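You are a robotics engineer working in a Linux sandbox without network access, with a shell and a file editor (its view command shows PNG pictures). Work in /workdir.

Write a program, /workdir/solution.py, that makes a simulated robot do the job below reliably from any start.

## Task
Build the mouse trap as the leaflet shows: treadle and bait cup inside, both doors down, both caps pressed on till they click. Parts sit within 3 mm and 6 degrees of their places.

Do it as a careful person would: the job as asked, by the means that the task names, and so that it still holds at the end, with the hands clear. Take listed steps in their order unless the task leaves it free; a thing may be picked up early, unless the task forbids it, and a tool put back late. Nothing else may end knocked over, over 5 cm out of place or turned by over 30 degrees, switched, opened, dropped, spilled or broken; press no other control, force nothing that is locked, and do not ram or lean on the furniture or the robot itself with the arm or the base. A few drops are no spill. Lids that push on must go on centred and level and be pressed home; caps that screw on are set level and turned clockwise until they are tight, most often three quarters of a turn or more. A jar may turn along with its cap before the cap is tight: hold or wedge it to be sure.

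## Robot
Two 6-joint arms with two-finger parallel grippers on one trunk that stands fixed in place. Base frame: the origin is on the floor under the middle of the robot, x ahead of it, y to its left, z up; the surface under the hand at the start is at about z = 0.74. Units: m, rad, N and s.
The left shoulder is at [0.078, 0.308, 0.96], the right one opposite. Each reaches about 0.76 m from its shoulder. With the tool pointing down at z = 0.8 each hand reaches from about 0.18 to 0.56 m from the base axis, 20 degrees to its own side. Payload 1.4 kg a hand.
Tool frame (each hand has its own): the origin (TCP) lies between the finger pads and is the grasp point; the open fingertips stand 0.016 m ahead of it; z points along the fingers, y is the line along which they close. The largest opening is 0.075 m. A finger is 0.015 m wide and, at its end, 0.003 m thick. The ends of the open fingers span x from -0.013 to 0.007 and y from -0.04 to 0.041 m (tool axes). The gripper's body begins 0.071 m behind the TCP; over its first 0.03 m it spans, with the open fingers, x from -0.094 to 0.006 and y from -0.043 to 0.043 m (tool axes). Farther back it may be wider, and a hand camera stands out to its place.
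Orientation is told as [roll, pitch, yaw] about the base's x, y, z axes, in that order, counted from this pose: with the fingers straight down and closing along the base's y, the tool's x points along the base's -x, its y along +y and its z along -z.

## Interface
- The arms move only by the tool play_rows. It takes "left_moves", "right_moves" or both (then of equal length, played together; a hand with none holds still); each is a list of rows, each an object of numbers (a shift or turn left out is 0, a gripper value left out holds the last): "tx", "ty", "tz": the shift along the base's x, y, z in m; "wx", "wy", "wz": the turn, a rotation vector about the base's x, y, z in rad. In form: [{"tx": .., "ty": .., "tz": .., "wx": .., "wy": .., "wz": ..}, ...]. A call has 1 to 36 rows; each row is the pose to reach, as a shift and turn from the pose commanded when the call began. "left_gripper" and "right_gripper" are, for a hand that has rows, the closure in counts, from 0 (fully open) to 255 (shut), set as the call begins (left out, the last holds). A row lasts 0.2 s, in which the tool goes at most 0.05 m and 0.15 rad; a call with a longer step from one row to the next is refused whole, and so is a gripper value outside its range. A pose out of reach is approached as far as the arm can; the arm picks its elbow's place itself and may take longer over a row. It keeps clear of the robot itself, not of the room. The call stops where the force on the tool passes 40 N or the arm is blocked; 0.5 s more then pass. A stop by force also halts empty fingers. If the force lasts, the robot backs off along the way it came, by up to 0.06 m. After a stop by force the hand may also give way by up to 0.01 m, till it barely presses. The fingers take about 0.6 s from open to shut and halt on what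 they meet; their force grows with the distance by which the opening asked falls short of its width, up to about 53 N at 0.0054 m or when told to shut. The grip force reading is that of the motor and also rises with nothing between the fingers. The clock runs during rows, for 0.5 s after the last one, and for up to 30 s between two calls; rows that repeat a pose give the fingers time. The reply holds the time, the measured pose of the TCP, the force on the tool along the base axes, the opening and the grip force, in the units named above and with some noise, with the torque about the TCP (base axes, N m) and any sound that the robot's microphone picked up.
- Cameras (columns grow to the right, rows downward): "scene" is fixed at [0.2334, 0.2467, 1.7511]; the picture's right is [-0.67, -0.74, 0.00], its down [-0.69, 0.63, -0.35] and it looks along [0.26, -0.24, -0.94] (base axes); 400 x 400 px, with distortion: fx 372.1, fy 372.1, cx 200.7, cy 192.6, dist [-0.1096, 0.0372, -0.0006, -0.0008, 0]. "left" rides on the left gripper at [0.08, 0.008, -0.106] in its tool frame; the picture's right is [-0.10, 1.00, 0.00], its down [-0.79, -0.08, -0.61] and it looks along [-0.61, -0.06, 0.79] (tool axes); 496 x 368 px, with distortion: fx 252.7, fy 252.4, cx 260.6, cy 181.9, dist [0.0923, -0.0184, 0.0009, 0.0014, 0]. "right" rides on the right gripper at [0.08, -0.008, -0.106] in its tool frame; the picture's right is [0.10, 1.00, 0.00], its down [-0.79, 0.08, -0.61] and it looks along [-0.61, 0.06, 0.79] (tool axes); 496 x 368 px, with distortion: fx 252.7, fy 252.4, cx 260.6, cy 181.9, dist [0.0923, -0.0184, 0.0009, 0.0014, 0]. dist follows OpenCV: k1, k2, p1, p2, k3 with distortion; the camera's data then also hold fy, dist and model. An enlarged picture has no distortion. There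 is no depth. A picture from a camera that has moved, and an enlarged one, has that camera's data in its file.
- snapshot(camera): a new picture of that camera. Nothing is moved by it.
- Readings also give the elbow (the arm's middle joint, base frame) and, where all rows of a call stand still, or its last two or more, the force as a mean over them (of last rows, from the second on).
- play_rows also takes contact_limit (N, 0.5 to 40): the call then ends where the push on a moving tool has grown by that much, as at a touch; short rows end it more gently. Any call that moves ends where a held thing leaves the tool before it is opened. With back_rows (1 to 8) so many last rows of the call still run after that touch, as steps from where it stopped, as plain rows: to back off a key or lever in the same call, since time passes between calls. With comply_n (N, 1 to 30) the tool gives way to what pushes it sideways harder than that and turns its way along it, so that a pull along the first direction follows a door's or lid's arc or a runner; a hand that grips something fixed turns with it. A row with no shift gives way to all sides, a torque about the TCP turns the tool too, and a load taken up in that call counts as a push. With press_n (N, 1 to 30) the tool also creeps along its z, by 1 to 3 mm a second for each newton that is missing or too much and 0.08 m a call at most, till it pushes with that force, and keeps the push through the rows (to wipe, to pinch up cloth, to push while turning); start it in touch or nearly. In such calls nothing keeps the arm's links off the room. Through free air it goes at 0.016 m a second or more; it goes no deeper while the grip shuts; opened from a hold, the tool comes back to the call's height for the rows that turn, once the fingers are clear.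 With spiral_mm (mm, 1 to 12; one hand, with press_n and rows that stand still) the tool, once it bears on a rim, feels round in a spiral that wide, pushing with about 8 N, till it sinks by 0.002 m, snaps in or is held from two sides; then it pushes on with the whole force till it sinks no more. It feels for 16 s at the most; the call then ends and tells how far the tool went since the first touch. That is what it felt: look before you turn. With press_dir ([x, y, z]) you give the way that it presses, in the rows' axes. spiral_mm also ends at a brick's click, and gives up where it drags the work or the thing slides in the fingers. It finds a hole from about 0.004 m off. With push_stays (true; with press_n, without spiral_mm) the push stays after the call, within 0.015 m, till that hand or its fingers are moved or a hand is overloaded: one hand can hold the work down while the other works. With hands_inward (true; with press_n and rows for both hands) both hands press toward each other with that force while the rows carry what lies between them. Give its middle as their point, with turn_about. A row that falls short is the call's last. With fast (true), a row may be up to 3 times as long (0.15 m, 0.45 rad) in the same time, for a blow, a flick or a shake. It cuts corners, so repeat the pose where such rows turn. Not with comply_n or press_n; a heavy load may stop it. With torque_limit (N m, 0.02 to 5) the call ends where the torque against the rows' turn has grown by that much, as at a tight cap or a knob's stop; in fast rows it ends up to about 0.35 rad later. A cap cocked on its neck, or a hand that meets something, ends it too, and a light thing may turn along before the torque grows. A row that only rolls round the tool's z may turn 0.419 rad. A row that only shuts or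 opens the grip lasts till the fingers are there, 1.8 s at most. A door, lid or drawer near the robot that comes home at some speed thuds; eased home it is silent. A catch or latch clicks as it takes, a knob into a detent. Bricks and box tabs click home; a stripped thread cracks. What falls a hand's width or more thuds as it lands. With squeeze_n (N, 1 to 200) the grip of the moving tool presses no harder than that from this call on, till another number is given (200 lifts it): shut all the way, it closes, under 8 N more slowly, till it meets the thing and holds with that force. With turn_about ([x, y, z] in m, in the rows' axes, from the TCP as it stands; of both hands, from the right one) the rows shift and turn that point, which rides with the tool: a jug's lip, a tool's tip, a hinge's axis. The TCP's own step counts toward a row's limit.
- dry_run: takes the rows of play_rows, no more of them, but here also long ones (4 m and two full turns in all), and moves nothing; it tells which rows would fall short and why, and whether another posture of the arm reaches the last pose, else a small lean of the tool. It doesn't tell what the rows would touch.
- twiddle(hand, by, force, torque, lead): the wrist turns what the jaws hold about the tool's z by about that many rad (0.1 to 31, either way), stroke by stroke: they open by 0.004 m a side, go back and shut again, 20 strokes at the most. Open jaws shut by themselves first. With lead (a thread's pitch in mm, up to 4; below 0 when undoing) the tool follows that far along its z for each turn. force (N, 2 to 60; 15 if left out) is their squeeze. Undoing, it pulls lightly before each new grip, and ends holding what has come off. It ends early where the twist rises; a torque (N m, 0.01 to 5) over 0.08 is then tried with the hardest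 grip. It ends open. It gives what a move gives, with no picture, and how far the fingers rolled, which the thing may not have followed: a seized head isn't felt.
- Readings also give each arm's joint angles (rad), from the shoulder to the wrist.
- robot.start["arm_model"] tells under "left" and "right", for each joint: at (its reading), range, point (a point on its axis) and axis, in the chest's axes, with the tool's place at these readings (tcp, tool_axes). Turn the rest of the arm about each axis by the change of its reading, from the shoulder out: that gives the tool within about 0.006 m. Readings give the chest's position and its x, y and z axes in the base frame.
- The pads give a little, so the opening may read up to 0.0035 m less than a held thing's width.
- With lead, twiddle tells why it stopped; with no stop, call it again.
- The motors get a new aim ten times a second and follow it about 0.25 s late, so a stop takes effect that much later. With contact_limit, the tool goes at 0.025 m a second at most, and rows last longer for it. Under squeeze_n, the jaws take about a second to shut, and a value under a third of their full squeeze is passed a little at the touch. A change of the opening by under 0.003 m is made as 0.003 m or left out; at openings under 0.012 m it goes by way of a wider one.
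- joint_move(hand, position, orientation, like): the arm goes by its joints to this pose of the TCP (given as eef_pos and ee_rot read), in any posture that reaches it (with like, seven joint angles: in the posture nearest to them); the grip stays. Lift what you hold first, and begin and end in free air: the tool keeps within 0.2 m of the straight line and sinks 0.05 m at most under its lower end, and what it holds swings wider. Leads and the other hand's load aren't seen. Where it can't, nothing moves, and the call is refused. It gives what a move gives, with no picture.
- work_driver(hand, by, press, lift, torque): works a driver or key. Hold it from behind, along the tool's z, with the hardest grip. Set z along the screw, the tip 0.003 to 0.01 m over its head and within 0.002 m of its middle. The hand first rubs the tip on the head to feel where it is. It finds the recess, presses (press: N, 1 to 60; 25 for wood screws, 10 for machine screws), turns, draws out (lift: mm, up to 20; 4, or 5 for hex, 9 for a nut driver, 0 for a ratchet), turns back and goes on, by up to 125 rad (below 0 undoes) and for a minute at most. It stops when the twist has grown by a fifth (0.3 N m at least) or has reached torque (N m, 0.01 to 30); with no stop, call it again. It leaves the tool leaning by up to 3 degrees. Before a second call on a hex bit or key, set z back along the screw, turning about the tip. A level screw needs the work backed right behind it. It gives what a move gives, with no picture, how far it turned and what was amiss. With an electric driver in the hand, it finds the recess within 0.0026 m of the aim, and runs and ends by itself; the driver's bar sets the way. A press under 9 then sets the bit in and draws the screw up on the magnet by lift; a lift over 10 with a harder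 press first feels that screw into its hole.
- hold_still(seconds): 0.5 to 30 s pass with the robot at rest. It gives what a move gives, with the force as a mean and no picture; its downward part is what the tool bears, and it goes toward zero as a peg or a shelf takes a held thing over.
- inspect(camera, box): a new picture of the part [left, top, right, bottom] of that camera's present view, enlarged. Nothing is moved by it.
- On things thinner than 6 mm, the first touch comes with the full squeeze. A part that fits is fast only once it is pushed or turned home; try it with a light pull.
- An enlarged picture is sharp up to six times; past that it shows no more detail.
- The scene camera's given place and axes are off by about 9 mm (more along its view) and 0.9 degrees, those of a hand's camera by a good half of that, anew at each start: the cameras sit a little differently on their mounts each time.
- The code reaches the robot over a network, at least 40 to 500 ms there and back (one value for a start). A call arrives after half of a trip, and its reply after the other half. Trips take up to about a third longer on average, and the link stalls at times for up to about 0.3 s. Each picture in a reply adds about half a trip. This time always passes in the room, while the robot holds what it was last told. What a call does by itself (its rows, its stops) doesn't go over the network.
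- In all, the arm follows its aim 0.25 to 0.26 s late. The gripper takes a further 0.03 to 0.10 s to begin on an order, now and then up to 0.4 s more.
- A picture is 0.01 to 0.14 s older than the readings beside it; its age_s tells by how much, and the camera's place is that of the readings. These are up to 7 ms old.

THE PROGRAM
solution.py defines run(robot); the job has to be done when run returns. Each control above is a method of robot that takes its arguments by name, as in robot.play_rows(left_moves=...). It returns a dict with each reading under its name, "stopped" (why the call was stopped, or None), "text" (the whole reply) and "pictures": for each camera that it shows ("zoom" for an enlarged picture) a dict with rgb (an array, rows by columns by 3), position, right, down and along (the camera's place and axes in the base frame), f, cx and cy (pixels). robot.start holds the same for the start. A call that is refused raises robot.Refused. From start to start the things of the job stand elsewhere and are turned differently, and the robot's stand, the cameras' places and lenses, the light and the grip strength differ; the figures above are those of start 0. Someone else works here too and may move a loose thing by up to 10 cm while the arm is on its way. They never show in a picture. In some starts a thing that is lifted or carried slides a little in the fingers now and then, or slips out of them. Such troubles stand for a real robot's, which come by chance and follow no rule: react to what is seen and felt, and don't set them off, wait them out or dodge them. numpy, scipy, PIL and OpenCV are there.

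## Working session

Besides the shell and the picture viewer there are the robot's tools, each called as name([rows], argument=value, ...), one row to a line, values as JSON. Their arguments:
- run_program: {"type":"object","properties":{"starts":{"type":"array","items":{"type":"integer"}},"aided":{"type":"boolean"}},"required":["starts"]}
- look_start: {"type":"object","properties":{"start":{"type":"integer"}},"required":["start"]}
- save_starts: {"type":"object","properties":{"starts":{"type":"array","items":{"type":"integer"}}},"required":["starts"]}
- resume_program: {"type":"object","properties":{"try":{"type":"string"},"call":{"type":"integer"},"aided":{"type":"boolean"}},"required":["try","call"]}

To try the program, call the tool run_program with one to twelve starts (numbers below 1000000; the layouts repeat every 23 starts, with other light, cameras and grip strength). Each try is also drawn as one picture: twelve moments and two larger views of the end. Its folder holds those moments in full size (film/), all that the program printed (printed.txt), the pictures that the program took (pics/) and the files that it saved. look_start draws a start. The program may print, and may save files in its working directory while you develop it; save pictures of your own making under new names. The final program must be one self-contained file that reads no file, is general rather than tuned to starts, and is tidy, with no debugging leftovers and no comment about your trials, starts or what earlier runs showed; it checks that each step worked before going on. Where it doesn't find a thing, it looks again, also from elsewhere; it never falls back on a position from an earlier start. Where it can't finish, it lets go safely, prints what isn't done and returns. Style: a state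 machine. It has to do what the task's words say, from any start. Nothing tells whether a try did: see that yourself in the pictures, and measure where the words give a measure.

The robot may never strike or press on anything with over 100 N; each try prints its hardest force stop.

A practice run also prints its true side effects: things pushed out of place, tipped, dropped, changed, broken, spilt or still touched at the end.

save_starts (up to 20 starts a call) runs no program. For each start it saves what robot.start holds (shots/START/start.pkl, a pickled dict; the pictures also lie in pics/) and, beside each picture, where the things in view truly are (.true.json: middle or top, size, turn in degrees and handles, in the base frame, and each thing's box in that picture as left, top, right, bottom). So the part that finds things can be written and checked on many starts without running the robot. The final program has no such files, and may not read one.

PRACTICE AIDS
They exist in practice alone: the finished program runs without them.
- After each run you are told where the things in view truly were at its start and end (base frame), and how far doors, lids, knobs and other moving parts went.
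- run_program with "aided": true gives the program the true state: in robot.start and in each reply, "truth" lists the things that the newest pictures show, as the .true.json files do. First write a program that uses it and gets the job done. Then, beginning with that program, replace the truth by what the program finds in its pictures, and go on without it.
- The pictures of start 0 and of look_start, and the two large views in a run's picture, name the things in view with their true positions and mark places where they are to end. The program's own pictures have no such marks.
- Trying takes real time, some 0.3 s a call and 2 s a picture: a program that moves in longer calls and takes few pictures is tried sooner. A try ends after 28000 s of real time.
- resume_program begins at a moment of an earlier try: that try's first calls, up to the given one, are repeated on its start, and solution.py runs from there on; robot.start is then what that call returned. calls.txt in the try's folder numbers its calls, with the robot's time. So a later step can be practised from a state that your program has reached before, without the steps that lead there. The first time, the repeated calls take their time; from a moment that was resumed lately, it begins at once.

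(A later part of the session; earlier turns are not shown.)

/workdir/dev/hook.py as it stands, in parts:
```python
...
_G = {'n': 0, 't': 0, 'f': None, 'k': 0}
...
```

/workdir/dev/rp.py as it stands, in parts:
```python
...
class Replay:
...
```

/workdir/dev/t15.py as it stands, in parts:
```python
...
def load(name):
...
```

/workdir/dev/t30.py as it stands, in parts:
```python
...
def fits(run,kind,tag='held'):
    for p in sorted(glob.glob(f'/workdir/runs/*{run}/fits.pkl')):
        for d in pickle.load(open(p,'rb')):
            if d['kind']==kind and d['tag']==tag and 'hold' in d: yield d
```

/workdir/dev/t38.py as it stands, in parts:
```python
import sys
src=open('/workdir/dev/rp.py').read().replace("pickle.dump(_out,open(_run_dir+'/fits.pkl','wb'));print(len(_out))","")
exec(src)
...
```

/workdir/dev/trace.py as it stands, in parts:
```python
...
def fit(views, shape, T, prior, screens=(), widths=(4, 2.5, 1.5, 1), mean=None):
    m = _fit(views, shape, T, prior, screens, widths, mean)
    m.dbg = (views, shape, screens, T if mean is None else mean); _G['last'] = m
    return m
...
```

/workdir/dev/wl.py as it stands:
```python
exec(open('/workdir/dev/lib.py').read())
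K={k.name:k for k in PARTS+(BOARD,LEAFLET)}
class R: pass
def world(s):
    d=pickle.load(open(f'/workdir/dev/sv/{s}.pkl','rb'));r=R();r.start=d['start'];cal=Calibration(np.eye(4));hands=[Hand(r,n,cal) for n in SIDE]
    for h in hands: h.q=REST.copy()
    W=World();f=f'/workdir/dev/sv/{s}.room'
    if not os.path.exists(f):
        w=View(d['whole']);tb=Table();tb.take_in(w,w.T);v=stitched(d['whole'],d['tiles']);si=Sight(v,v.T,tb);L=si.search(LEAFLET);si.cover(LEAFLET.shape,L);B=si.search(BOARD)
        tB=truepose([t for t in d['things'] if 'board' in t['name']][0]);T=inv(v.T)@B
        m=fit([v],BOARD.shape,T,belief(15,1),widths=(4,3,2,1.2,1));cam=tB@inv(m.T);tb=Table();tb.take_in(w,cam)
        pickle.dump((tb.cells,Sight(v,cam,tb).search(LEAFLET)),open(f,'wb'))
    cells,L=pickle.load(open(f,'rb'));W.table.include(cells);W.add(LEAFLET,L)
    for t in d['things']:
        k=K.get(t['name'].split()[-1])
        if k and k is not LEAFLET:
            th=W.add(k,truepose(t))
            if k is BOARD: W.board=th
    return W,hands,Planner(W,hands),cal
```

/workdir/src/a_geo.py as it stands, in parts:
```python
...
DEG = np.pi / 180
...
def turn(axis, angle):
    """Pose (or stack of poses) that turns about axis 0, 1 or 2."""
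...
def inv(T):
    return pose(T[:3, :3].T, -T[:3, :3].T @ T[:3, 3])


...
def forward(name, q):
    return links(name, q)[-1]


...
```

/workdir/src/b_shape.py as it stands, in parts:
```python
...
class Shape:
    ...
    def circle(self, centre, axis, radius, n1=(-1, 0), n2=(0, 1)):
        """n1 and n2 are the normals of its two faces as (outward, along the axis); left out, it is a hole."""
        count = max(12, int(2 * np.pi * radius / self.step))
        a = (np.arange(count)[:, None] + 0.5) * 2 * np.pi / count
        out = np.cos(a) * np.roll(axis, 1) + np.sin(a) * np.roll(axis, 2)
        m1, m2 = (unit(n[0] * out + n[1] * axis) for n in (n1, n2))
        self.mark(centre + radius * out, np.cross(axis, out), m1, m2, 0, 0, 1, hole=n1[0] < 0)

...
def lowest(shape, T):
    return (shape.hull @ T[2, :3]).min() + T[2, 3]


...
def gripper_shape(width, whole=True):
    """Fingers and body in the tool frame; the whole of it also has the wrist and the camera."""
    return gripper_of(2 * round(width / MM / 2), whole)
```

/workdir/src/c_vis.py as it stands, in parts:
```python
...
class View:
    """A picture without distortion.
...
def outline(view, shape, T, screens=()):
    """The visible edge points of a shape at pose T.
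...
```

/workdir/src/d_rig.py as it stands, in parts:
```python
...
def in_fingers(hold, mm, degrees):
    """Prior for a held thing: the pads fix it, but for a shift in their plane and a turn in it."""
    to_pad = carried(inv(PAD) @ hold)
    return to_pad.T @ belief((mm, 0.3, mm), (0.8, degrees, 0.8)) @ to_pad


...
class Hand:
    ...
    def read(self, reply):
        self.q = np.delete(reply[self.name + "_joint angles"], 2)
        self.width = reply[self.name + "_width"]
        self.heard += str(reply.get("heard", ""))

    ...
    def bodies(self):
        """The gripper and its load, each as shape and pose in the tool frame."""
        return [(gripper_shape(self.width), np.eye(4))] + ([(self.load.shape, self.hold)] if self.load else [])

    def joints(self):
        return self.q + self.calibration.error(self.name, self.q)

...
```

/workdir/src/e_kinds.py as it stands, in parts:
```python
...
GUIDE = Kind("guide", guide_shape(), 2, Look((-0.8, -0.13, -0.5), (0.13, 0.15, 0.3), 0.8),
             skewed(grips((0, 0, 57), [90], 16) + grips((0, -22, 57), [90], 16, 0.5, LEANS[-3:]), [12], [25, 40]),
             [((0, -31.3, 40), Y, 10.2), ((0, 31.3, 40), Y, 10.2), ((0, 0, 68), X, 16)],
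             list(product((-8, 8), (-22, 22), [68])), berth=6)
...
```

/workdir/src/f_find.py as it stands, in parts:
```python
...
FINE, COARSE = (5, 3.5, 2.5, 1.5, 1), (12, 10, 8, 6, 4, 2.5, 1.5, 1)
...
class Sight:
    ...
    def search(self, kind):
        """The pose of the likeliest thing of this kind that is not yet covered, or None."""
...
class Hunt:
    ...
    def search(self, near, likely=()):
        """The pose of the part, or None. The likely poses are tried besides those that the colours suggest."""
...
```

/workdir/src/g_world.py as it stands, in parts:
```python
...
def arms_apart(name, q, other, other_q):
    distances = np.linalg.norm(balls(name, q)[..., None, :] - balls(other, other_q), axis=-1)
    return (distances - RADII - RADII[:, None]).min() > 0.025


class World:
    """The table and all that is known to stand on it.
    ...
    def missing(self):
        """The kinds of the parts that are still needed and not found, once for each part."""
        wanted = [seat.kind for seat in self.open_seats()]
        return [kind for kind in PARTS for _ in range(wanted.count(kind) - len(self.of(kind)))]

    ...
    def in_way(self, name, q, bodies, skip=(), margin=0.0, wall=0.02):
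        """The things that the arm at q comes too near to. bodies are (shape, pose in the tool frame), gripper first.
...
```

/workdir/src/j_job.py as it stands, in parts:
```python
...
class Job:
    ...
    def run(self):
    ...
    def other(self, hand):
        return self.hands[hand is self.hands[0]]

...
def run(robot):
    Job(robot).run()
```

```bash
cd /workdir/dev; pkill -f t12.py; grep -c "STUCK\|tight\|!a\|!b" jit1.txt; cat rp.py; grep -n "held" -B2 -A12 trace.py | head -90; cat jams.py
```

```text
0
"""replay: python dev/rp.py RUN  -> RUN/fits.pkl with the inputs of every traced fit"""
import os,sys,pickle,glob
os.environ["OMP_NUM_THREADS"]=os.environ["OPENBLAS_NUM_THREADS"]="1"
_run_dir=sorted(glob.glob('/workdir/runs/*'+sys.argv[1]))[-1]
os.makedirs('/tmp/rp'+sys.argv[1],exist_ok=True);os.chdir('/tmp/rp'+sys.argv[1])
exec(compile(open(_run_dir+'/solution.py').read(),_run_dir+'/solution.py','exec'))
def _records():
    f=open(_run_dir+'/log.pks','rb')
    while True:
        try: name,k,r=pickle.load(f)
        except Exception: return
        if isinstance(r,dict):
            for p in r.get('pictures',{}).values(): p['rgb']=cv2.imdecode(np.frombuffer(p['rgb'],np.uint8),1)
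        yield name,k,r
class _End(BaseException): pass
class Replay:
    class Refused(Exception): pass
    def __init__(s): s.it=_records();s.start=next(s.it)[2];s.truth=s.start.get('truth')
    def __getattr__(s,name):
        def call(**k):
            rec=next(s.it,None)
            if rec is None or rec[0]!=name or _G['n']>=_last: raise _End
            _G['n']+=1;r=rec[2]
            if isinstance(r,str): raise s.Refused(r)
            if r.get('truth'): s.truth=r['truth']
            if 'time' in r: _G['t']=r['time']
            return r
        return call
_last=int(sys.argv[2]) if len(sys.argv)>2 else 1e9
_out=[];_shot0=_shot;_job=[]
_init=Job.__init__
def _i(s,r): _job.append(s);_init(s,r)
Job.__init__=_i
def _shot(tag):
    r=_shot0(tag);m=_G.get('last');j=_job[0]
    if m is not None and tag in('held','loose','built'):
        views,shape,screens,mean=m.dbg;h=j.pick.hand
        kind=[k.name for k in PARTS if k.shape is shape]
        def ref(s):
            for k in PARTS+(BOARD,RACK,LEAFLET):
                if k.shape is s: return k.name
            return ('built',[(seat.kind.name,T) for seat,T in j.world.built.items()]) if hasattr(s,'points') else ('gripper',h.width)
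        v=views[0]
        _out.append(dict(k=_G['k'],n=_G['n'],tag=tag,kind=kind[0] if kind else '',png=cv2.imencode('.png',v.rgb)[1].tobytes(),f=v.f,centre=v.centre,T=m.T,mean=mean,camera=h.camera(),mount=h.mount(),screens=[(ref(s),T,g) for s,T,g in screens],q=m.quality,run=_run_dir,hold=h.hold,hq=h.load.quality if h.load else 0,state=_G.get("state")))
    return r
try: run(Replay())
except _End: print('ended at',_G['n'])
pickle.dump(_out,open(_run_dir+'/fits.pkl','wb'));print(len(_out))
44-_wrap(Eyes, 'measure_board', lambda s, r, h, *a, **k: note(' board', _shot('board'), 'FAIL' if r is None else _truth(s.robot, BOARD, r)))
45-_wrap(Eyes, 'measure_loose', lambda s, r, h, th, *a: th.kind is BOARD or note(' loose', _shot('loose'), 'FAIL' if r is None else _truth(s.robot, th.kind, r)))
46:_wrap(Eyes, "measure_held", lambda s, r, h, *a: note(' held', _shot('held'), 'w%.1f' % (h.width / MM), _truth(s.robot, h.load.kind, h.tool() @ h.hold)))
47-_wrap(Eyes, 'sees_seated', lambda s, r, h, seat, local: note(' built', seat.kind.name, _shot('built'), 'ok' if r else 'FAIL'))
48-_wrap(Weave, 'fit', lambda s, r, *a: _G.update(last=r))
49-_wrap(Eyes, 'find_board', lambda s, r, *a: note(' scene board', r and _truth(s.robot, BOARD, s.world.board.T)))
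50-_wrap(Eyes, 'take_stock', lambda s, r, *a: note(' stock', [t.kind.name + _truth(s.robot, t.kind, t.T) for t in s.world.of(*PARTS)], 'missing', [k.name for k in s.world.missing()]))
51-_wrap(World, 'forget', lambda s, r, th: note(' forget', th.kind.name))
52-_wrap(Hand, 'settle', lambda s, r, T, via=(): note(' settle', mmdeg(np.r_[s.tool()[:3, 3] - T[:3, 3], log6(inv(T) @ s.tool())[3:]]), 'looks', s.looks))
53-_wrap(Hand, 'descend', lambda s, r, T: note(' descend %.1f' % (r / MM), mmdeg(np.r_[s.tool()[:3, 3] - T[:3, 3], log6(inv(T) @ s.tool())[3:]]), 'lags', _G['lags'][-8:], 'F', s.force))
54-_wrap(Hand, 'press', lambda s, r, T, f: note(' press', f, mmdeg(np.r_[s.tool()[:3, 3] - T[:3, 3], log6(inv(T) @ s.tool())[3:]]), 'F', s.force, s.heard))
55-_G['lags'] = []
56-_wrap(Hand, 'play', lambda s, r, *a, **k: _G['lags'].append(round(float(s.tool()[2, 3] - s.aimed()[2, 3]) / MM, 1)))
57-_wrap(Hand, 'grip', lambda s, r, w, *a: note(' grip %.1f -> %.1f' % (w / MM, s.width / MM)))
58-_rd = Hand.read
import glob,re,sys,collections
res=collections.defaultdict(list)
for f in sorted(glob.glob('/workdir/runs/0[2-9]*/notes.txt')):
    if int(f.split('/')[3][:3])<int(sys.argv[1]): continue
    cur=None
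    for l in open(f):
        m=re.search(r'MOVE (\w+) (\w+) lean (\d+) w(\d+) cost (\S+) (\S+).*-> (.*)',l)
        if m:
            cur=[0] if m[7].startswith('seat') else None
            if cur: res[m[1],int(m[3]),int(m[4])].append(cur)
        elif cur and 'UNJAM' in l: cur[0]+=1
for k in sorted(res):
    v=[c[0] for c in res[k]]
    if sum(v) or k[0]=='tunnel': print(k,len(v),[x for x in v if x])
```

```bash
cd /workdir/dev; (time python rp.py 038_start148 345) 2>&1 | tail -5; ls ../runs/*/fits.pkl; python jams.py 34; grep -l "MOVE guide" ../runs/03[4-8]*/notes.txt | wc -l; grep -h "MOVE guide.*seat" ../runs/03[4-8]*/notes.txt | awk '{print $5,$7}' | sort | uniq -c
```

```text
51

real	1m15.838s
user	1m16.013s
sys	0m0.931s
../runs/014_start33/fits.pkl
../runs/017_start47/fits.pkl
../runs/018_start33/fits.pkl
../runs/018_start47/fits.pkl
../runs/018_start48/fits.pkl
../runs/018_start49/fits.pkl
../runs/018_start50/fits.pkl
../runs/018_start51/fits.pkl
../runs/018_start52/fits.pkl
../runs/018_start53/fits.pkl
../runs/035_start74/fits.pkl
../runs/035_start75/fits.pkl
../runs/035_start76/fits.pkl
../runs/035_start85/fits.pkl
../runs/035_start86/fits.pkl
../runs/038_start148/fits.pkl
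('door', 0, 39) 11 [10]
('door', 36, 39) 9 [1]
('guide', 12, 16) 44 [3, 1]
('guide', 24, 16) 23 [1]
('guide', 36, 16) 18 [20]
('handle', 12, 13) 33 [1, 1, 2]
('treadle', 0, 4) 11 [1, 1]
('treadle', 12, 4) 21 [1]
('treadle', 24, 4) 12 [2, 1]
('tunnel', 12, 56) 22 [3, 1]
('tunnel', 24, 56) 12 []
('tunnel', 36, 56) 19 [7, 20, 2, 9, 1]
('tunnel', 46, 56) 1 []
54
      1 left 0
     38 left 12
     19 left 24
     18 left 36
      3 left 38
     12 left 46
      2 left 47
      1 left 54
      6 right 12
      1 right 17
      4 right 24
      1 right 27
      4 right 46
```

```bash
cd /workdir/dev; cat lib.py; cat > t45.py <<'EOF'
import sys,pickle,glob
from lib import *
F=pickle.load(open(sorted(glob.glob('/workdir/runs/*'+sys.argv[1]))[-1]+'/fits.pkl','rb'))
ks=[int(a) for a in sys.argv[2:]]
ims=[]
for r in F:
    if r['k'] not in ks: continue
    rgb=cv2.imdecode(np.frombuffer(r['png'],np.uint8),1)
    v=View(dict(rgb=rgb,f=r['f'],cx=r['centre'][0]+.5,cy=r['centre'][1]+.5,right=[1,0,0],down=[0,1,0],along=[0,0,1],position=[0,0,0]))
    scr=[(gripper_shape(s[1],False),T,g) for s,T,g in r['screens'] if s[0]=='gripper']
    i,P,uv,n,cue=outline(v,GUIDE.shape,r['T'],scr)
    lo=np.maximum(uv.min(0)-25,0).astype(int);hi=(uv.max(0)+25).astype(int)
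    S=3
    im=cv2.resize(np.clip((rgb[lo[1]:hi[1],lo[0]:hi[0]]/255.)**0.55*255,0,255).astype(np.uint8),None,fx=S,fy=S,interpolation=cv2.INTER_CUBIC)
    for p in (uv-lo+.5)*S: cv2.circle(im,(int(p[0]),int(p[1])),1,(255,0,255),-1)
    im=np.ascontiguousarray(im[::-1,::-1,::-1]);cv2.putText(im,str(r['k']),(4,20),0,0.7,(0,255,255),2);ims.append(im)
    print(r['k'],rgb.shape,r['f'],np.round(r['T'][:3,3]*1e3,1))
H=min(i.shape[0] for i in ims)
cv2.imwrite('o.png',np.hstack([i[:H] for i in ims]))
EOF
python t45.py 038_start148 60 62 63 71
```

```text
import os
os.environ["OMP_NUM_THREADS"]=os.environ["OPENBLAS_NUM_THREADS"]="1"
import glob
for _f in sorted(glob.glob('/workdir/src/*.py'))+['/workdir/dev/dbg.py']: exec(compile(open(_f).read(),_f,'exec'))
60 (369, 496, 3) 337.7 [ -7.9 -70.1 153.9]
62 (369, 496, 3) 337.7 [ -7.9 -70.1 154.1]
63 (369, 496, 3) 337.7 [ -8.2 -70.1 154.1]
71 (369, 496, 3) 337.7 [ -8.2 -70.2 154.2]
```

View /workdir/dev/o.png

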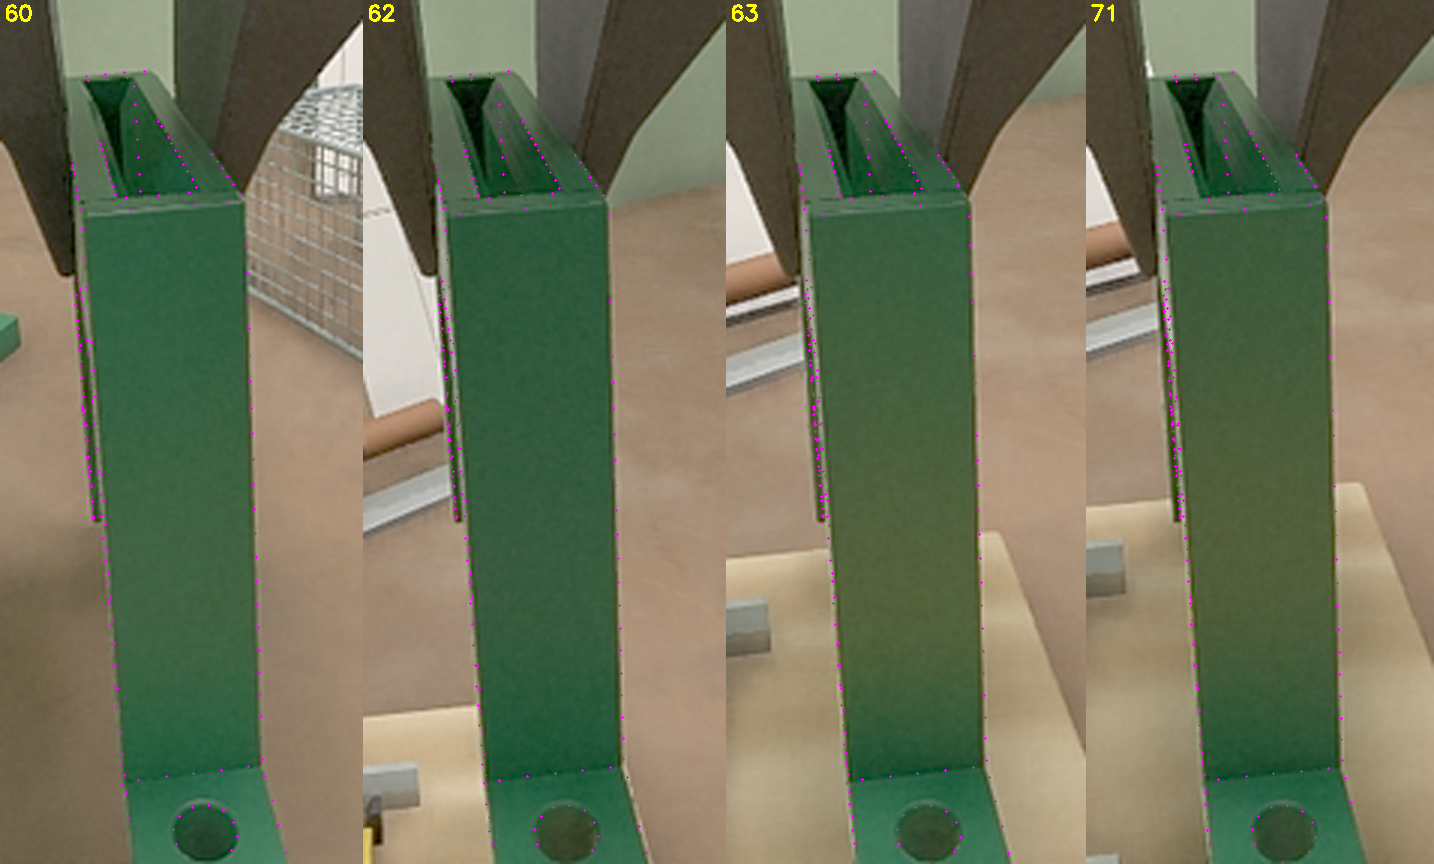

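```bash
cd /workdir/dev; cat > t46.py <<'EOF'
import glob,re,sys,numpy as np
kind=sys.argv[1];rows=[]
for f in sorted(glob.glob('/workdir/runs/03[0-9]*/notes.txt')):
    cur=None
    for l in open(f):
        m=re.search(r'MOVE (\w+) (\w+) lean (\d+) w(\d+) cost (\S+) (\S+).*-> (.*)',l)
        if m:
            cur=None
            if m[1]==kind and m[7].startswith('seat'): cur=dict(run=f.split('/')[3],hand=m[2],lean=int(m[3]),w=m[4],d=[],jam=0,q=[]);rows.append(cur)
        elif cur:
            m=re.search(r'held #\d+ q(\S+) n\d+ d\((.*?)\)',l)
            if m and not cur['jam']: cur['d'].append([float(x) for x in m[2].replace('|','').split()]);cur['q'].append(float(m[1]))
            if 'UNJAM' in l: cur['jam']+=1
rows=[r for r in rows if len(r['d'])>2]
D=np.array([r['d'][0] for r in rows]);print('first mean',D.mean(0).round(2),'sd',D.std(0).round(2))
L=np.array([r['d'][-2] for r in rows]);print('later mean',L.mean(0).round(2),'sd',L.std(0).round(2))
print('sum mean',(D+L).mean(0).round(2),'sd',(D+L).std(0).round(2))
for r in rows:
    d=np.array(r['d'])
    if r['jam'] or np.abs(d[:,5]).max()>float(sys.argv[2]): print(r['run'],r['hand'],r['lean'],'jam',r['jam'],'yaw',d[:,5].round(1),'q',r['q'][0],min(r['q']))
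print(len(rows))
EOF
python t46.py guide 0.7
```

```text
first mean [ 0.37  0.39 -0.03  0.01 -0.33  0.12] sd [0.62 1.41 1.19 0.64 0.47 0.34]
later mean [-0.2  -0.02 -0.04 -0.03  0.16 -0.03] sd [0.31 0.15 0.2  0.09 0.24 0.2 ]
sum mean [ 0.17  0.36 -0.07 -0.01 -0.16  0.09] sd [0.53 1.44 1.24 0.65 0.34 0.4 ]
033_start77 left 24 jam 0 yaw [ 0.1 -1.6 -0.  -0.   0.   0. ] q 0.75 0.41
033_start78 left 12 jam 0 yaw [ 0.7 -0.  -0.2 -0.1 -0.2  0. ] q 0.75 0.75
033_start79 left 36 jam 1 yaw [-0.2  0.  -0.3  0.1 -0.1  0.3] q 0.84 0.83
033_start79 left 46 jam 0 yaw [0.8 0.3 0.1 0.1 0.  0.1] q 0.9 0.84
034_start69 left 24 jam 1 yaw [ 0.  -1.4 -0.3 -0.4 -0.4 -0.4] q 0.8 0.57
036_start104 left 12 jam 3 yaw [ 1.5 -0.1 -0.  -0.1 -0.1 -0. ] q 0.47 0.47
036_start120 left 12 jam 1 yaw [1.  0.1 0.  0.3 0.2 0. ] q 0.72 0.72
036_start125 left 46 jam 0 yaw [0.8 0.1 0.1 0.1 0.1 0.1] q 0.93 0.89
036_start89 left 0 jam 0 yaw [1.9 0.3 0.6 0.6 0.5 0.5] q 0.47 0.47
038_start148 left 36 jam 20 yaw [ 0.1 -0.2 -0.8 -0.7 -0.2 -1.  -0.9 -0.4] q 0.87 0.8
100
```

```bash
cd /workdir; cat src/g_world.py; grep -n "def reroute" -B2 -A32 src/h_plan.py; grep -n "failed" src/h_plan.py
```

```text
# ---------------------------------------------------------------- what stands where

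SAFE_Z = TABLE_Z + 0.11
TUCKED = np.array([0, -0.15, 1.75, 1.2, 0, 0])
BARE_HAND = [(gripper_shape(OPEN), np.eye(4))]


def resting(heading):
    return np.r_[heading, REST[1:]]


def clears_table(gripper, T):
    """Whether the fingers are above the table, and the rest of the hand well above it."""
    return lowest(gripper, T) > TABLE_Z + MM and apply(T, np.vstack(gripper.corners[-4:]))[:, 2].min() > TABLE_Z + 0.008


def arms_apart(name, q, other, other_q):
    distances = np.linalg.norm(balls(name, q)[..., None, :] - balls(other, other_q), axis=-1)
    return (distances - RADII - RADII[:, None]).min() > 0.025


class World:
    """The table and all that is known to stand on it.

    built maps each filled seat to its part's pose on the board, whose shape takes the part in. lost are parts that
    may have fallen, at their last known poses. missed are sightings that proved false, and ghosts did so twice.
    tight tells that the hands may come closer to things than usual.
    """

    def __init__(self):
        self.table, self.frame, self.board, self.tight = Table(), Thing(FRAME, np.eye(4)), None, False
        self.things, self.built, self.lost, self.missed, self.ghosts = [self.frame], {}, [], [], []

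    def of(self, *kinds):
        return [thing for thing in self.things if thing.kind in kinds]

    def near(self, T):
        return [part for part in self.of(*PARTS) if np.linalg.norm(part.T[:2, 3] - T[:2, 3]) < 0.16]

    def open_seats(self):
        return [seat for seat in LEAFLET_STEPS if seat not in self.built]

    def missing(self):
        """The kinds of the parts that are still needed and not found, once for each part."""
        wanted = [seat.kind for seat in self.open_seats()]
        return [kind for kind in PARTS for _ in range(wanted.count(kind) - len(self.of(kind)))]

    def add(self, kind, T):
        thing = Thing(kind, T)
        self.things.append(thing)
        if kind is DOOR and kind.stands(T):
            thing.stand = self.add(RACK, T)
        return thing

    def move(self, thing, T):
        for one in filter(None, (thing, thing.stand)):
            one.T = T

    def forget(self, thing):
        self.things = [one for one in self.things if one not in (thing, thing.stand)]

    def lose(self, thing):
        self.forget(thing)
        self.lost.append(thing)

    def miss(self, thing):
        """Takes in that a part is not where it was seen."""
        if not thing.kind.stands(thing.T):
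            return self.lose(thing)
        self.forget(thing)
        again = any(one.kind is thing.kind and gap(one.T, thing.T)[0] < 0.015 for one in self.missed)
        (self.ghosts if again else self.missed).append(thing)

    def presume_fallen(self):
        """Takes the missing parts for fallen ones, each near the place where one like it was last missed."""
        self.ghosts = []
        for kind in self.missing():
            last = [thing for thing in self.missed if thing.kind is kind][-1:]
            self.missed = [thing for thing in self.missed if thing not in last]
            self.lost += last or [Thing(kind, None)]

    def assembly(self, without=None):
        parts = [(seat.kind.shape, T) for seat, T in self.built.items() if seat is not without]
        return joined([(BOARD.shape, np.eye(4))] + parts)

    def build_in(self, seat, local):
        self.built[seat] = seat.kind.like(seat.T, local)
        self.board.shape = self.assembly()

    def reopen(self, seat):
        self.lose(Thing(seat.kind, self.board.T @ self.built.pop(seat)))
        self.board.shape = self.assembly()

    def by_frame(self, shape, T, distance=0.07):
        return not apart(shape, T, self.frame.shape, self.frame.T, distance)

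    def berth(self, thing):
        return thing.kind.berth / (2 if self.tight else 1)

    def in_way(self, name, q, bodies, skip=(), margin=0.0, wall=0.02):
        """The things that the arm at q comes too near to. bodies are (shape, pose in the tool frame), gripper first.

        The table and the walls count as the robot's frame, which cannot be moved either.
        """
        tool, centres, radii = forward(name, q), balls(name, q)[:ARM_BALLS], RADII[:ARM_BALLS] + margin
        bodies = [(shape, tool @ at) for shape, at in bodies]
        corners = np.vstack([apply(T, shape.hull) for shape, T in bodies])
        if (corners[:, 2].min() < TABLE_Z + margin or apply(tool, bodies[0][0].corners[-1])[:, 2].min() < TABLE_Z + 0.008
                or self.table.inside(corners)[1].min() < wall + margin or (self.table.inside(centres)[1] < radii + wall / 2).any()):
            return [self.frame]
        things = [thing for thing in self.things if thing not in skip]
        middles = np.array([thing.T[:3, :3] @ thing.shape.middle + thing.T[:3, 3] for thing in things])[:, None]
        reach = np.array([thing.shape.size / 2 + thing.kind.berth + margin for thing in things])
        by_hand = np.linalg.norm(middles - corners, axis=2).min(1) < reach + 0.05
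        by_arm = (np.linalg.norm(middles - centres, axis=2) - radii).min(1) < reach
        return [thing for thing, hand_near, arm_near in zip(things, by_hand, by_arm) if (
            hand_near and not all(apart(*body, thing.shape, thing.T, margin + self.berth(thing)) for body in bodies)
            or arm_near and thing is not self.frame and (thing.shape.distance(apply(inv(thing.T), centres)) < radii).any())]

    def grazed(self, thing, T, poses):
        """The things that a load comes too near to when it goes from pose T through these poses."""
        for other in self.things:
            berth = self.berth(other) + 3 * MM
            if other not in (thing, thing.stand) and not all(apart(thing.shape, P, other.shape, other.T, berth) for P in poses):
                if (apart(thing.shape, T, other.shape, other.T, berth)
                        or not all(apart(thing.shape, P, other.shape, other.T, -MM) for P in poses)):
                    yield other

    def parking(self, name):
        """The posture in which an arm waits: drawn in, and turned as far outward as the walls allow."""
        postures = map(resting, np.linspace(-0.7, 0.5, 7))
        return next((q for q in postures if not self.in_way(name, q, BARE_HAND, margin=0.025)), resting(0))

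    def route(self, hand, start, goal, other):
        """Joint angles to pass on a clear way from start to goal, or None."""
        name, bodies = hand.name, hand.bodies()
        skip, floor = [hand.load], SAFE_Z + 0.04 if self.missing() else SAFE_Z - 0.025
        ends = forward(name, np.array([start, goal]))
        floor = min([floor] + [lowest(shape, T @ at) - 0.005 for shape, at in bodies for T in ends])
        close = set(self.in_way(name, start, bodies, skip))

        def clear(q, margin):
            T = forward(name, q)
            gone, left = np.linalg.norm(T[:3, 3] - ends[:, :3, 3], axis=1)
            hit = set(self.in_way(name, q, bodies, skip, min(margin, 0.2 * min(gone, left) - 0.003), 0.012))
            return (min(lowest(shape, T @ at) for shape, at in bodies) > floor
                    and arms_apart(name, q, other.name, other.joints()) and not (hit - close if gone < 0.06 else hit))

        raised = [inverse(name, shift(z=z) @ ends) for z in (0.025, 0.06)]
        tucked = [[q + np.r_[inward, share * (TUCKED - q)[1:4], 0, 0] for q in (start, goal)]
                  for inward in (0, 0.25) for share in (0.1, 0.2, 0.4, 0.7, 1)]
        ways = [[*via, goal] for via in [[]] + [via for via in raised if hand.allows(via).all()] + tucked]
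        for margin in 0.016, 0.002:
            for way in ways:
                if all(clear(q, margin) for a, b in zip([start] + way, way)
                       for q in np.linspace(a, b, int((np.abs(b - a) * [2, 2, 2, 1, 1, 0.6]).max() / 0.1) + 2)[1:]):
                    return way
        return None

    def lowered(self, hand, way):
        """The same way with the load only just above what stands under it, so that it cannot fall far."""
        tools, bodies = forward(hand.name, np.array(hand.steps(way, 0.02, hand.joints()))), hand.bodies()
        floors = tools[:, 2, 3].copy()
        for k, T in enumerate(tools[1:-1], 1):
            for q in inverse(hand.name, np.array([shift(z=-depth) @ T for depth in np.arange(0.01, 0.2, 0.01)])):
                if not hand.allows(q) or self.in_way(hand.name, q, bodies, [hand.load], 0.014):
                    break
                floors[k] -= 0.01
        rows = np.arange(len(tools))
        ramps = floors - 0.02 * np.maximum(np.abs(rows[:, None] - rows) - 1, 0)
        tools[:, 2, 3] = np.minimum(tools[:, 2, 3], ramps.max(1))
        return inverse(hand.name, tools)

    def on_board(self, thing):
        return not apart(thing.shape, thing.T, TRAP.shape, self.board.T, 2 * MM)

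    def room(self, shape, poses, others):
        """How far a shape at each of these poses stays from the others and from the table's edges, seen from above."""
        cell, corner = 0.004, np.array([-0.1, -1.0])
        cells = np.dstack(np.mgrid[:325, :500]) * cell + corner
        free = np.uint8(np.minimum(*self.table.inside(cells)) > 0.01)
        for other in others:
            for corners in other.shape.corners:
                ij = np.int32(np.rint((apply(other.T, corners)[:, :2] - corner) / cell))
                cv2.fillConvexPoly(free, cv2.convexHull(ij[:, ::-1].copy()), 0)
        distance = cv2.distanceTransform(free, cv2.DIST_L2, 5) * cell
        counts = ((shape.high - shape.low) / 0.02).astype(int) + 2
        points = np.stack(np.meshgrid(*map(np.linspace, shape.low, shape.high, counts))).reshape(3, -1)
        ij = np.rint((poses[:, :2, :3] @ points + poses[:, :2, 3:] - corner[:, None]) / cell).astype(int)
        return distance[ij[:, 0].clip(0, 324), ij[:, 1].clip(0, 499)].min(1)
405-        return next(filter(None, moves), None)
406-
407:    def reroute(self, pick, seat):
408-        """Where a thing can go from the fingers as it now sits in them: into the seat, if given, or onto the table."""
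409-        hand, thing, held = pick.hand, pick.thing, copy(pick)
410-        held.grip = Grip(inv(hand.hold), pick.grip.width)
411-        T = seat and self.world.board.T @ seat.T
412-        if seat and thing.kind is DOOR and pivots(held.grip) and (place := self.pivot(held, seat)[2]):
413-            return place
414-        place = seat and self.hold(hand, thing, held.grip, T, seat)
415-        if place and not place.blockers and (thing.kind is not TUNNEL or abs(held.grip.G[2, 1]) < 0.06):
416-            return place
417-        if thing.kind is DOOR:
418-            return self.hold(hand, thing, held.grip, pick.T) or self.set_down([held])[2]
419-        return self.stand_up([held], self.holds(thing, T, seat) if seat else [pick])[2]
420-
421-    def board_costs(self, poses):
422-        """An estimate of how awkward the rest of the work is with the board at each of these poses."""
423-        total = np.zeros(len(poses))
424-        for kind in GUIDE, TUNNEL, DOOR, HANDLE:
425-            things = self.world.of(kind)
426-            if not things:
427-                continue
428-            if kind is DOOR:
429-                picks = min(filter(None, map(self.picks, things)), key=len, default=[])
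430-                ways = [(pick.cost, pick.hand, pick.grip) for pick in picks
431-                        if pick.grip.cost < 1.15 and pick.hand.sees_foot(pick.grip)]
432-            else:
433-                starts = np.array([thing.T for thing in things])
434-                ways = [(min(self.strains(hand, kind, starts, grip).min(1).mean() + grip.cost, DETOUR + 1), hand, grip)
435-                        for hand in self.hands for grip in kind.grips if grip.after is grip and grip.cost < 1.15]
436-            for seat in self.world.open_seats():
437-                if seat.kind is kind:
438-                    total += np.min([np.full(len(poses), 12.0)] + [
439-                        cost + 1.5 * (self.strains(hand, kind, poses @ seat.T, grip, seat).min(1) + grip.cost)
90:        self.failed, self.board_moves = [], 0
114:        gaps = [gap(one.T @ one.grip.G, hold.T @ hold.grip.G) for one in self.failed if one.hand is hold.hand]
```

```bash
cd /workdir/dev; cat > t47.py <<'EOF'
import sys
src=open('/workdir/dev/rp.py').read().replace("pickle.dump(_out,open(_run_dir+'/fits.pkl','wb'));print(len(_out))","")
src=src.replace("try: run(Replay())","""_r0=World.route
def _r(s,hand,start,goal,other):
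    w=_r0(s,hand,start,goal,other)
    if w is None and _G['n']>=_last-2:
        print('NO WAY',hand.name,start,goal,other.joints(),'apart start',arms_apart(hand.name,start,other.name,other.joints()),'goal',arms_apart(hand.name,goal,other.name,other.joints()))
        for q in np.linspace(start,goal,12):
            print(forward(hand.name,q)[:3,3],arms_apart(hand.name,q,other.name,other.joints()),[t.kind.name for t in s.in_way(hand.name,q,hand.bodies(),[hand.load],0.002,0.012)],min(lowest(sh,forward(hand.name,q)@at) for sh,at in hand.bodies()))
        print([(t.kind.name,t.T[:3,3]) for t in s.things],s.missing())
        raise _End
    return w
World.route=_r
try: run(Replay())""")
exec(src)
EOF
(python t47.py 038_start148 545 > t47.txt 2>&1 &); (python rp.py 036_start104 420 >/dev/null 2>&1; python rp.py 036_start120 420 > /dev/null 2>&1 ) ; cat t47.txt; grep -n "MOVE guide\|UNJAM" ../runs/036_start104/notes.txt ../runs/036_start120/notes.txt ../runs/034_start69/notes.txt ../runs/036_start89/notes.txt | cut -c1-130 | head -40
```

```text
unjam: the guide does not go into its place
unjam: the guide does not go into its place
NO WAY left [ 1.0478  0.8685  0.8243  0.7903  1.4971 -0.1153] [ 1.     -0.5     2.1     1.25    1.5708  0.    ] [-0.0073 -0.5019  2.0967  1.257   1.5674  0.0045] apart start False goal True
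[ 0.3457 -0.2099  0.9436] False [] 0.8686753397416357
[ 0.3332 -0.1822  0.9657] False [] 0.8902669432880278
[ 0.319  -0.152   0.9851] True [] 0.9077560686213132
[ 0.3033 -0.1199  1.0014] True [] 0.9222536208008888
[ 0.2863 -0.0861  1.0143] True [] 0.9335110846417207
[ 0.2681 -0.0511  1.0238] True [] 0.9413205834765147
[ 0.2491 -0.0154  1.0295] True [] 0.9455325785091239
[0.2295 0.0207 1.0314] True [] 0.9460582459391148
[0.2095 0.0566 1.0296] True [] 0.9428709092559472
[0.1895 0.092  1.0239] True [] 0.9360065045028929
[0.1696 0.1264 1.0146] True [] 0.9255630712661744
[0.1502 0.1595 1.0017] True [] 0.911699277212167
[("robot's frame", array([0., 0., 0.])), ('board', array([ 0.4204, -0.187 ,  0.754 ])), ('leaflet', array([ 0.6269, -0.3418,  0.7427])), ('guide', array([0.6486, 0.0756, 0.74  ])), ('guide', array([ 0.348 , -0.2165,  0.7622])), ('tunnel', array([ 0.599 , -0.0701,  0.74  ])), ('handle', array([ 0.4223, -0.3614,  0.74  ])), ('cap', array([ 0.2493, -0.139 ,  0.74  ])), ('cap', array([ 0.2193, -0.2738,  0.74  ])), ('door', array([ 0.21  , -0.4358,  0.746 ])), ('door rack', array([ 0.21  , -0.4358,  0.746 ])), ('door', array([ 0.2497, -0.396 ,  0.746 ])), ('door rack', array([ 0.2497, -0.396 ,  0.746 ]))] []
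ended at 544
../runs/036_start104/notes.txt:198:[300 445s] MOVE guide left lean 12 w16 cost 0.0 0.1 [0.4758 0.4196] -> seat
../runs/036_start104/notes.txt:232:[337 496s] UNJAM cpu 121
../runs/036_start104/notes.txt:243:[348 505s] UNJAM cpu 123
../runs/036_start104/notes.txt:254:[359 515s] UNJAM cpu 124
../runs/036_start104/notes.txt:272:[377 534s] MOVE guide left lean 12 w16 cost 0.0 0.0 [0.3926 0.2932] -> [0.35  0.125]
../runs/036_start104/notes.txt:292:[410 580s] MOVE guide right lean 24 w16 cost 0.4 0.3 [0.3493 0.1287] -> seat
../runs/036_start120/notes.txt:149:[208 351s] MOVE guide left lean 12 w16 cost 0.0 0.0 [0.3139 0.2535] -> seat
../runs/036_start120/notes.txt:181:[242 401s] UNJAM cpu 73
../runs/036_start120/notes.txt:199:[260 422s] MOVE guide left lean 36 w16 cost 0.7 0.9 [0.4157 0.4762] -> seat
../runs/034_start69/notes.txt:286:[215 346s] MOVE guide left lean 12 w16 cost 0.0 0.0 [0.4375 0.2579] -> seat
../runs/034_start69/notes.txt:351:[257 414s] MOVE guide left lean 24 w16 cost 0.2 0.5 [0.4179 0.3577] -> seat
../runs/034_start69/notes.txt:409:[335 498s] MOVE guide left lean 24 w16 cost 0.2 0.5 [0.4293 0.1179] -> seat
../runs/034_start69/notes.txt:465:[372 578s] UNJAM cpu 129
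../runs/034_start69/notes.txt:803:[614 941s] UNJAM cpu 182
../runs/036_start89/notes.txt:159:[217 394s] MOVE guide left lean 0 w16 cost 0.1 0.1 [0.4378 0.4149] -> seat
../runs/036_start89/notes.txt:204:[264 472s] MOVE guide left lean 24 w16 cost 0.4 1.4 [0.5522 0.5028] -> seat
../runs/036_start89/notes.txt:311:[374 690s] UNJAM cpu 119
../runs/036_start89/notes.txt:336:[395 716s] UNJAM cpu 121
../runs/036_start89/notes.txt:351:[410 734s] UNJAM cpu 124
```

```bash
cd /workdir/dev; cat >> t46.py <<'EOF'
S=(D+L)[:,5]
for h in ('left','right'):
    s=S[[r['hand']==h for r in rows]];print(h,len(s),np.percentile(s,[2,10,25,50,75,90,98]).round(2))
for lean in (12,24,36,46):
    s=S[[r['lean']==lean for r in rows]];print(lean,len(s),np.percentile(s,[2,10,25,50,75,90,98]).round(2))
EOF
python t46.py guide 5 | tail -7
cat > t48.py <<'EOF'
# replays the held measurements of guides with a tighter yaw prior
import sys,pickle,glob
from lib import *
def view_of(r):
    rgb=cv2.imdecode(np.frombuffer(r['png'],np.uint8),1)
    return View(dict(rgb=rgb,f=r['f'],cx=r['centre'][0]+.5,cy=r['centre'][1]+.5,right=[1,0,0],down=[0,1,0],along=[0,0,1],position=[0,0,0]))
def yaw(h): return np.arctan(h[1,1]/h[1,0])/DEG
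for f in sorted(glob.glob('/workdir/runs/03*/fits.pkl')):
    F=pickle.load(open(f,'rb'));seqs=[];prev=None
    for r in F:
        if r['tag']=='held' and r['kind']=='guide':
            if prev is None or prev['tag']!='held' or prev['kind']!='guide': seqs.append([])
            seqs[-1].append(r)
        prev=r
    for s in seqs:
        s=s[:9]
        if abs(s[0]['hold'][1,0])<0.99: continue
        print(f.split('/')[3],s[0]['k'],'run ',' '.join('%5.2f'%yaw(r['hold']) for r in s),'| q',' '.join('%.2f'%r['q'] for r in s[:6]))
        for sd in (0.25,0.12):
            hold=s[0]['mount']@s[0]['mean'];held=None;out=[];qs=[];dd=[]
            def trust(h,mm,dg):
                P=in_fingers(h,mm,dg);P[5,5]+=(sd*DEG)**-2
                return h@turn(2,yaw(h)*DEG),P
            mean,prior=trust(hold,1.2,0.7);hold=mean
            for k,r in enumerate(s):
                scr=[(gripper_shape(a[1],False),T,g) for a,T,g in r['screens'] if a[0]=='gripper']
                m=fit([view_of(r)],GUIDE.shape,inv(r['mount'])@hold,prior,scr,FINE[2:] if k else FINE,inv(r['mount'])@mean)
                hold=r['mount']@m.T
                if not k: mean,prior=trust(hold,0.5,0.4)
                out.append(yaw(hold));qs.append(m.quality)
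            print(' '*len(f.split('/')[3]),'   %.2f'%sd,' '.join('%5.2f'%y for y in out),'| q',' '.join('%.2f'%q for q in qs[:6]))
EOF
python t48.py
```

```text
100
left 83 [-0.32 -0.25 -0.13  0.03  0.18  0.6   1.28]
right 17 [-0.42 -0.25 -0.1   0.01  0.16  0.23  0.31]
12 45 [-0.32 -0.18 -0.05  0.03  0.24  0.64  1.24]
24 20 [-0.3  -0.25  0.01  0.06  0.17  0.25  0.41]
36 18 [-0.64 -0.31 -0.24 -0.15 -0.08  0.07  0.12]
46 13 [-0.43 -0.3  -0.14 -0.04  0.18  0.75  0.92]
035_start74 67 run  -0.52 -0.39 -0.37 -0.42 -0.24 -0.19 | q 0.79 0.82 0.81 0.82 0.83 0.79
               0.25 -0.38 -0.28 -0.27 -0.32 -0.10 -0.03 | q 0.78 0.79 0.79 0.80 0.80 0.79
               0.12 -0.21 -0.10 -0.11 -0.16 -0.04 -0.01 | q 0.76 0.78 0.78 0.80 0.80 0.79
035_start74 83 run   0.04  0.11  0.11 -0.02  0.17 -0.03 | q 0.90 0.89 0.89 0.88 0.89 0.88
               0.25  0.02  0.03  0.03 -0.00  0.03 -0.01 | q 0.90 0.89 0.89 0.88 0.88 0.88
               0.12  0.01  0.01  0.01 -0.00  0.01 -0.01 | q 0.90 0.89 0.89 0.88 0.88 0.88
035_start75 69 run   0.10  0.03  0.19  0.15  0.21  0.18 | q 0.77 0.84 0.80 0.82 0.80 0.80
               0.25  0.06  0.02  0.18  0.12  0.16  0.16 | q 0.77 0.84 0.82 0.82 0.82 0.82
               0.12  0.04  0.01  0.10  0.07  0.10  0.09 | q 0.77 0.84 0.82 0.82 0.82 0.82
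035_start75 85 run  -0.15 -0.08 -0.01 -0.04 -0.10 -0.06 | q 0.81 0.85 0.83 0.86 0.87 0.86
               0.25 -0.12 -0.07 -0.00 -0.05 -0.07 -0.05 | q 0.81 0.85 0.83 0.86 0.86 0.86
               0.12 -0.07 -0.04 -0.01 -0.03 -0.05 -0.02 | q 0.80 0.85 0.84 0.86 0.86 0.85
035_start76 55 run   0.25  0.19  0.09  0.18  0.06 -0.10 | q 0.76 0.78 0.80 0.80 0.80 0.79
               0.25  0.07  0.13  0.04  0.10  0.04 -0.10 | q 0.77 0.79 0.78 0.81 0.80 0.78
               0.12  0.02  0.04  0.00  0.06  0.02 -0.06 | q 0.78 0.76 0.78 0.79 0.79 0.78
035_start76 73 run   0.25  0.41 | q 0.93 0.93
               0.25  0.04  0.05 | q 0.93 0.92
               0.12  0.01  0.01 | q 0.93 0.92
035_start76 79 run   0.05  0.01  0.18 -0.03 -0.01  0.06 | q 0.76 0.80 0.81 0.79 0.81 0.78
               0.25 -0.01 -0.01  0.11 -0.01 -0.01 -0.04 | q 0.75 0.78 0.81 0.79 0.81 0.79
               0.12 -0.04 -0.01  0.06 -0.03 -0.00 -0.02 | q 0.76 0.78 0.81 0.76 0.80 0.79
035_start85 61 run  -0.23 -0.07  0.02  0.06 -0.18 -0.03 | q 0.69 0.74 0.73 0.74 0.74 0.76
               0.25 -0.10 -0.02  0.05  0.06 -0.09 -0.02 | q 0.70 0.75 0.73 0.74 0.74 0.76
               0.12 -0.03  0.01  0.03  0.04 -0.04 -0.00 | q 0.69 0.74 0.74 0.74 0.75 0.76
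035_start85 77 run   0.13  0.17  0.09  0.34  0.12 -0.06 | q 0.80 0.78 0.78 0.77 0.77 0.77
               0.25  0.07  0.05  0.00  0.05  0.03 -0.03 | q 0.79 0.78 0.78 0.77 0.77 0.77
               0.12  0.02  0.02  0.00  0.01  0.01 -0.01 | q 0.80 0.78 0.78 0.77 0.77 0.77
035_start86 78 run  -0.40 -0.63 -0.64 -0.37 -0.35 -0.17 | q 0.72 0.71 0.68 0.72 0.75 0.75
               0.25 -0.34 -0.42 -0.26 -0.30 -0.31 -0.26 | q 0.71 0.71 0.70 0.73 0.75 0.73
               0.12 -0.21 -0.29 -0.22 -0.20 -0.21 -0.17 | q 0.71 0.71 0.71 0.73 0.76 0.73
035_start86 94 run  -0.30 -0.31 -0.32 -0.21 -0.22 -0.26 -0.20 | q 0.73 0.78 0.79 0.80 0.80 0.80
               0.25 -0.21 -0.23 -0.22 -0.17 -0.18 -0.21 -0.14 | q 0.73 0.78 0.80 0.79 0.80 0.80
               0.12 -0.10 -0.14 -0.15 -0.09 -0.10 -0.11 -0.09 | q 0.73 0.77 0.79 0.79 0.80 0.80
036_start104 74 run  -1.27 -1.20 -1.24 -1.18 -1.14 -1.22 -1.24 -1.30 -1.21 | q 0.47 0.66 0.67 0.67 0.66 0.65
                0.25 -0.23 -0.15 -0.07 -0.22 -0.16 -0.20 -0.14 -0.14 -0.19 | q 0.32 0.36 0.36 0.36 0.36 0.34
                0.12  0.04  0.02  0.00  0.04  0.01  0.02 -0.00  0.02  0.03 | q 0.30 0.30 0.32 0.31 0.32 0.34
036_start104 101 run  -1.19 -1.14 | q 0.73 0.76
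                0.25 -1.00 -0.94 | q 0.73 0.76
                0.12 -0.62 -0.59 | q 0.68 0.72
036_start120 59 run  -0.98 -1.10 -1.03 -1.29 -1.22 -1.00 -1.12 -1.01 | q 0.72 0.77 0.76 0.77 0.75 0.76
                0.25 -0.22 -0.10 -0.28 -0.31  0.01 -0.10 -0.12 -0.04 | q 0.74 0.78 0.77 0.78 0.80 0.78
                0.12 -0.04 -0.01 -0.08  0.03 -0.00  0.02  0.03 -0.01 | q 0.75 0.79 0.78 0.78 0.80 0.80
036_start120 79 run  -0.00 -0.09 -0.11  0.06 -0.06  0.02 | q 0.91 0.89 0.89 0.89 0.88 0.88
                0.25 -0.00 -0.03 -0.05  0.02 -0.02 -0.01 | q 0.91 0.89 0.89 0.89 0.88 0.88
                0.12  0.00 -0.01 -0.02  0.01 -0.00 -0.00 | q 0.91 0.89 0.89 0.89 0.88 0.88
038_start148 60 run  -0.11  0.10  0.65  0.59  0.12  0.90  0.80  0.30  1.07 | q 0.87 0.85 0.82 0.80 0.84 0.84
                0.25 -0.07 -0.03 -0.02  0.02 -0.01  0.07  0.02  0.05  0.05 | q 0.87 0.88 0.88 0.87 0.88 0.87
                0.12 -0.04 -0.01 -0.01  0.01 -0.00  0.04  0.01  0.03  0.02 | q 0.87 0.88 0.88 0.87 0.88 0.87
```

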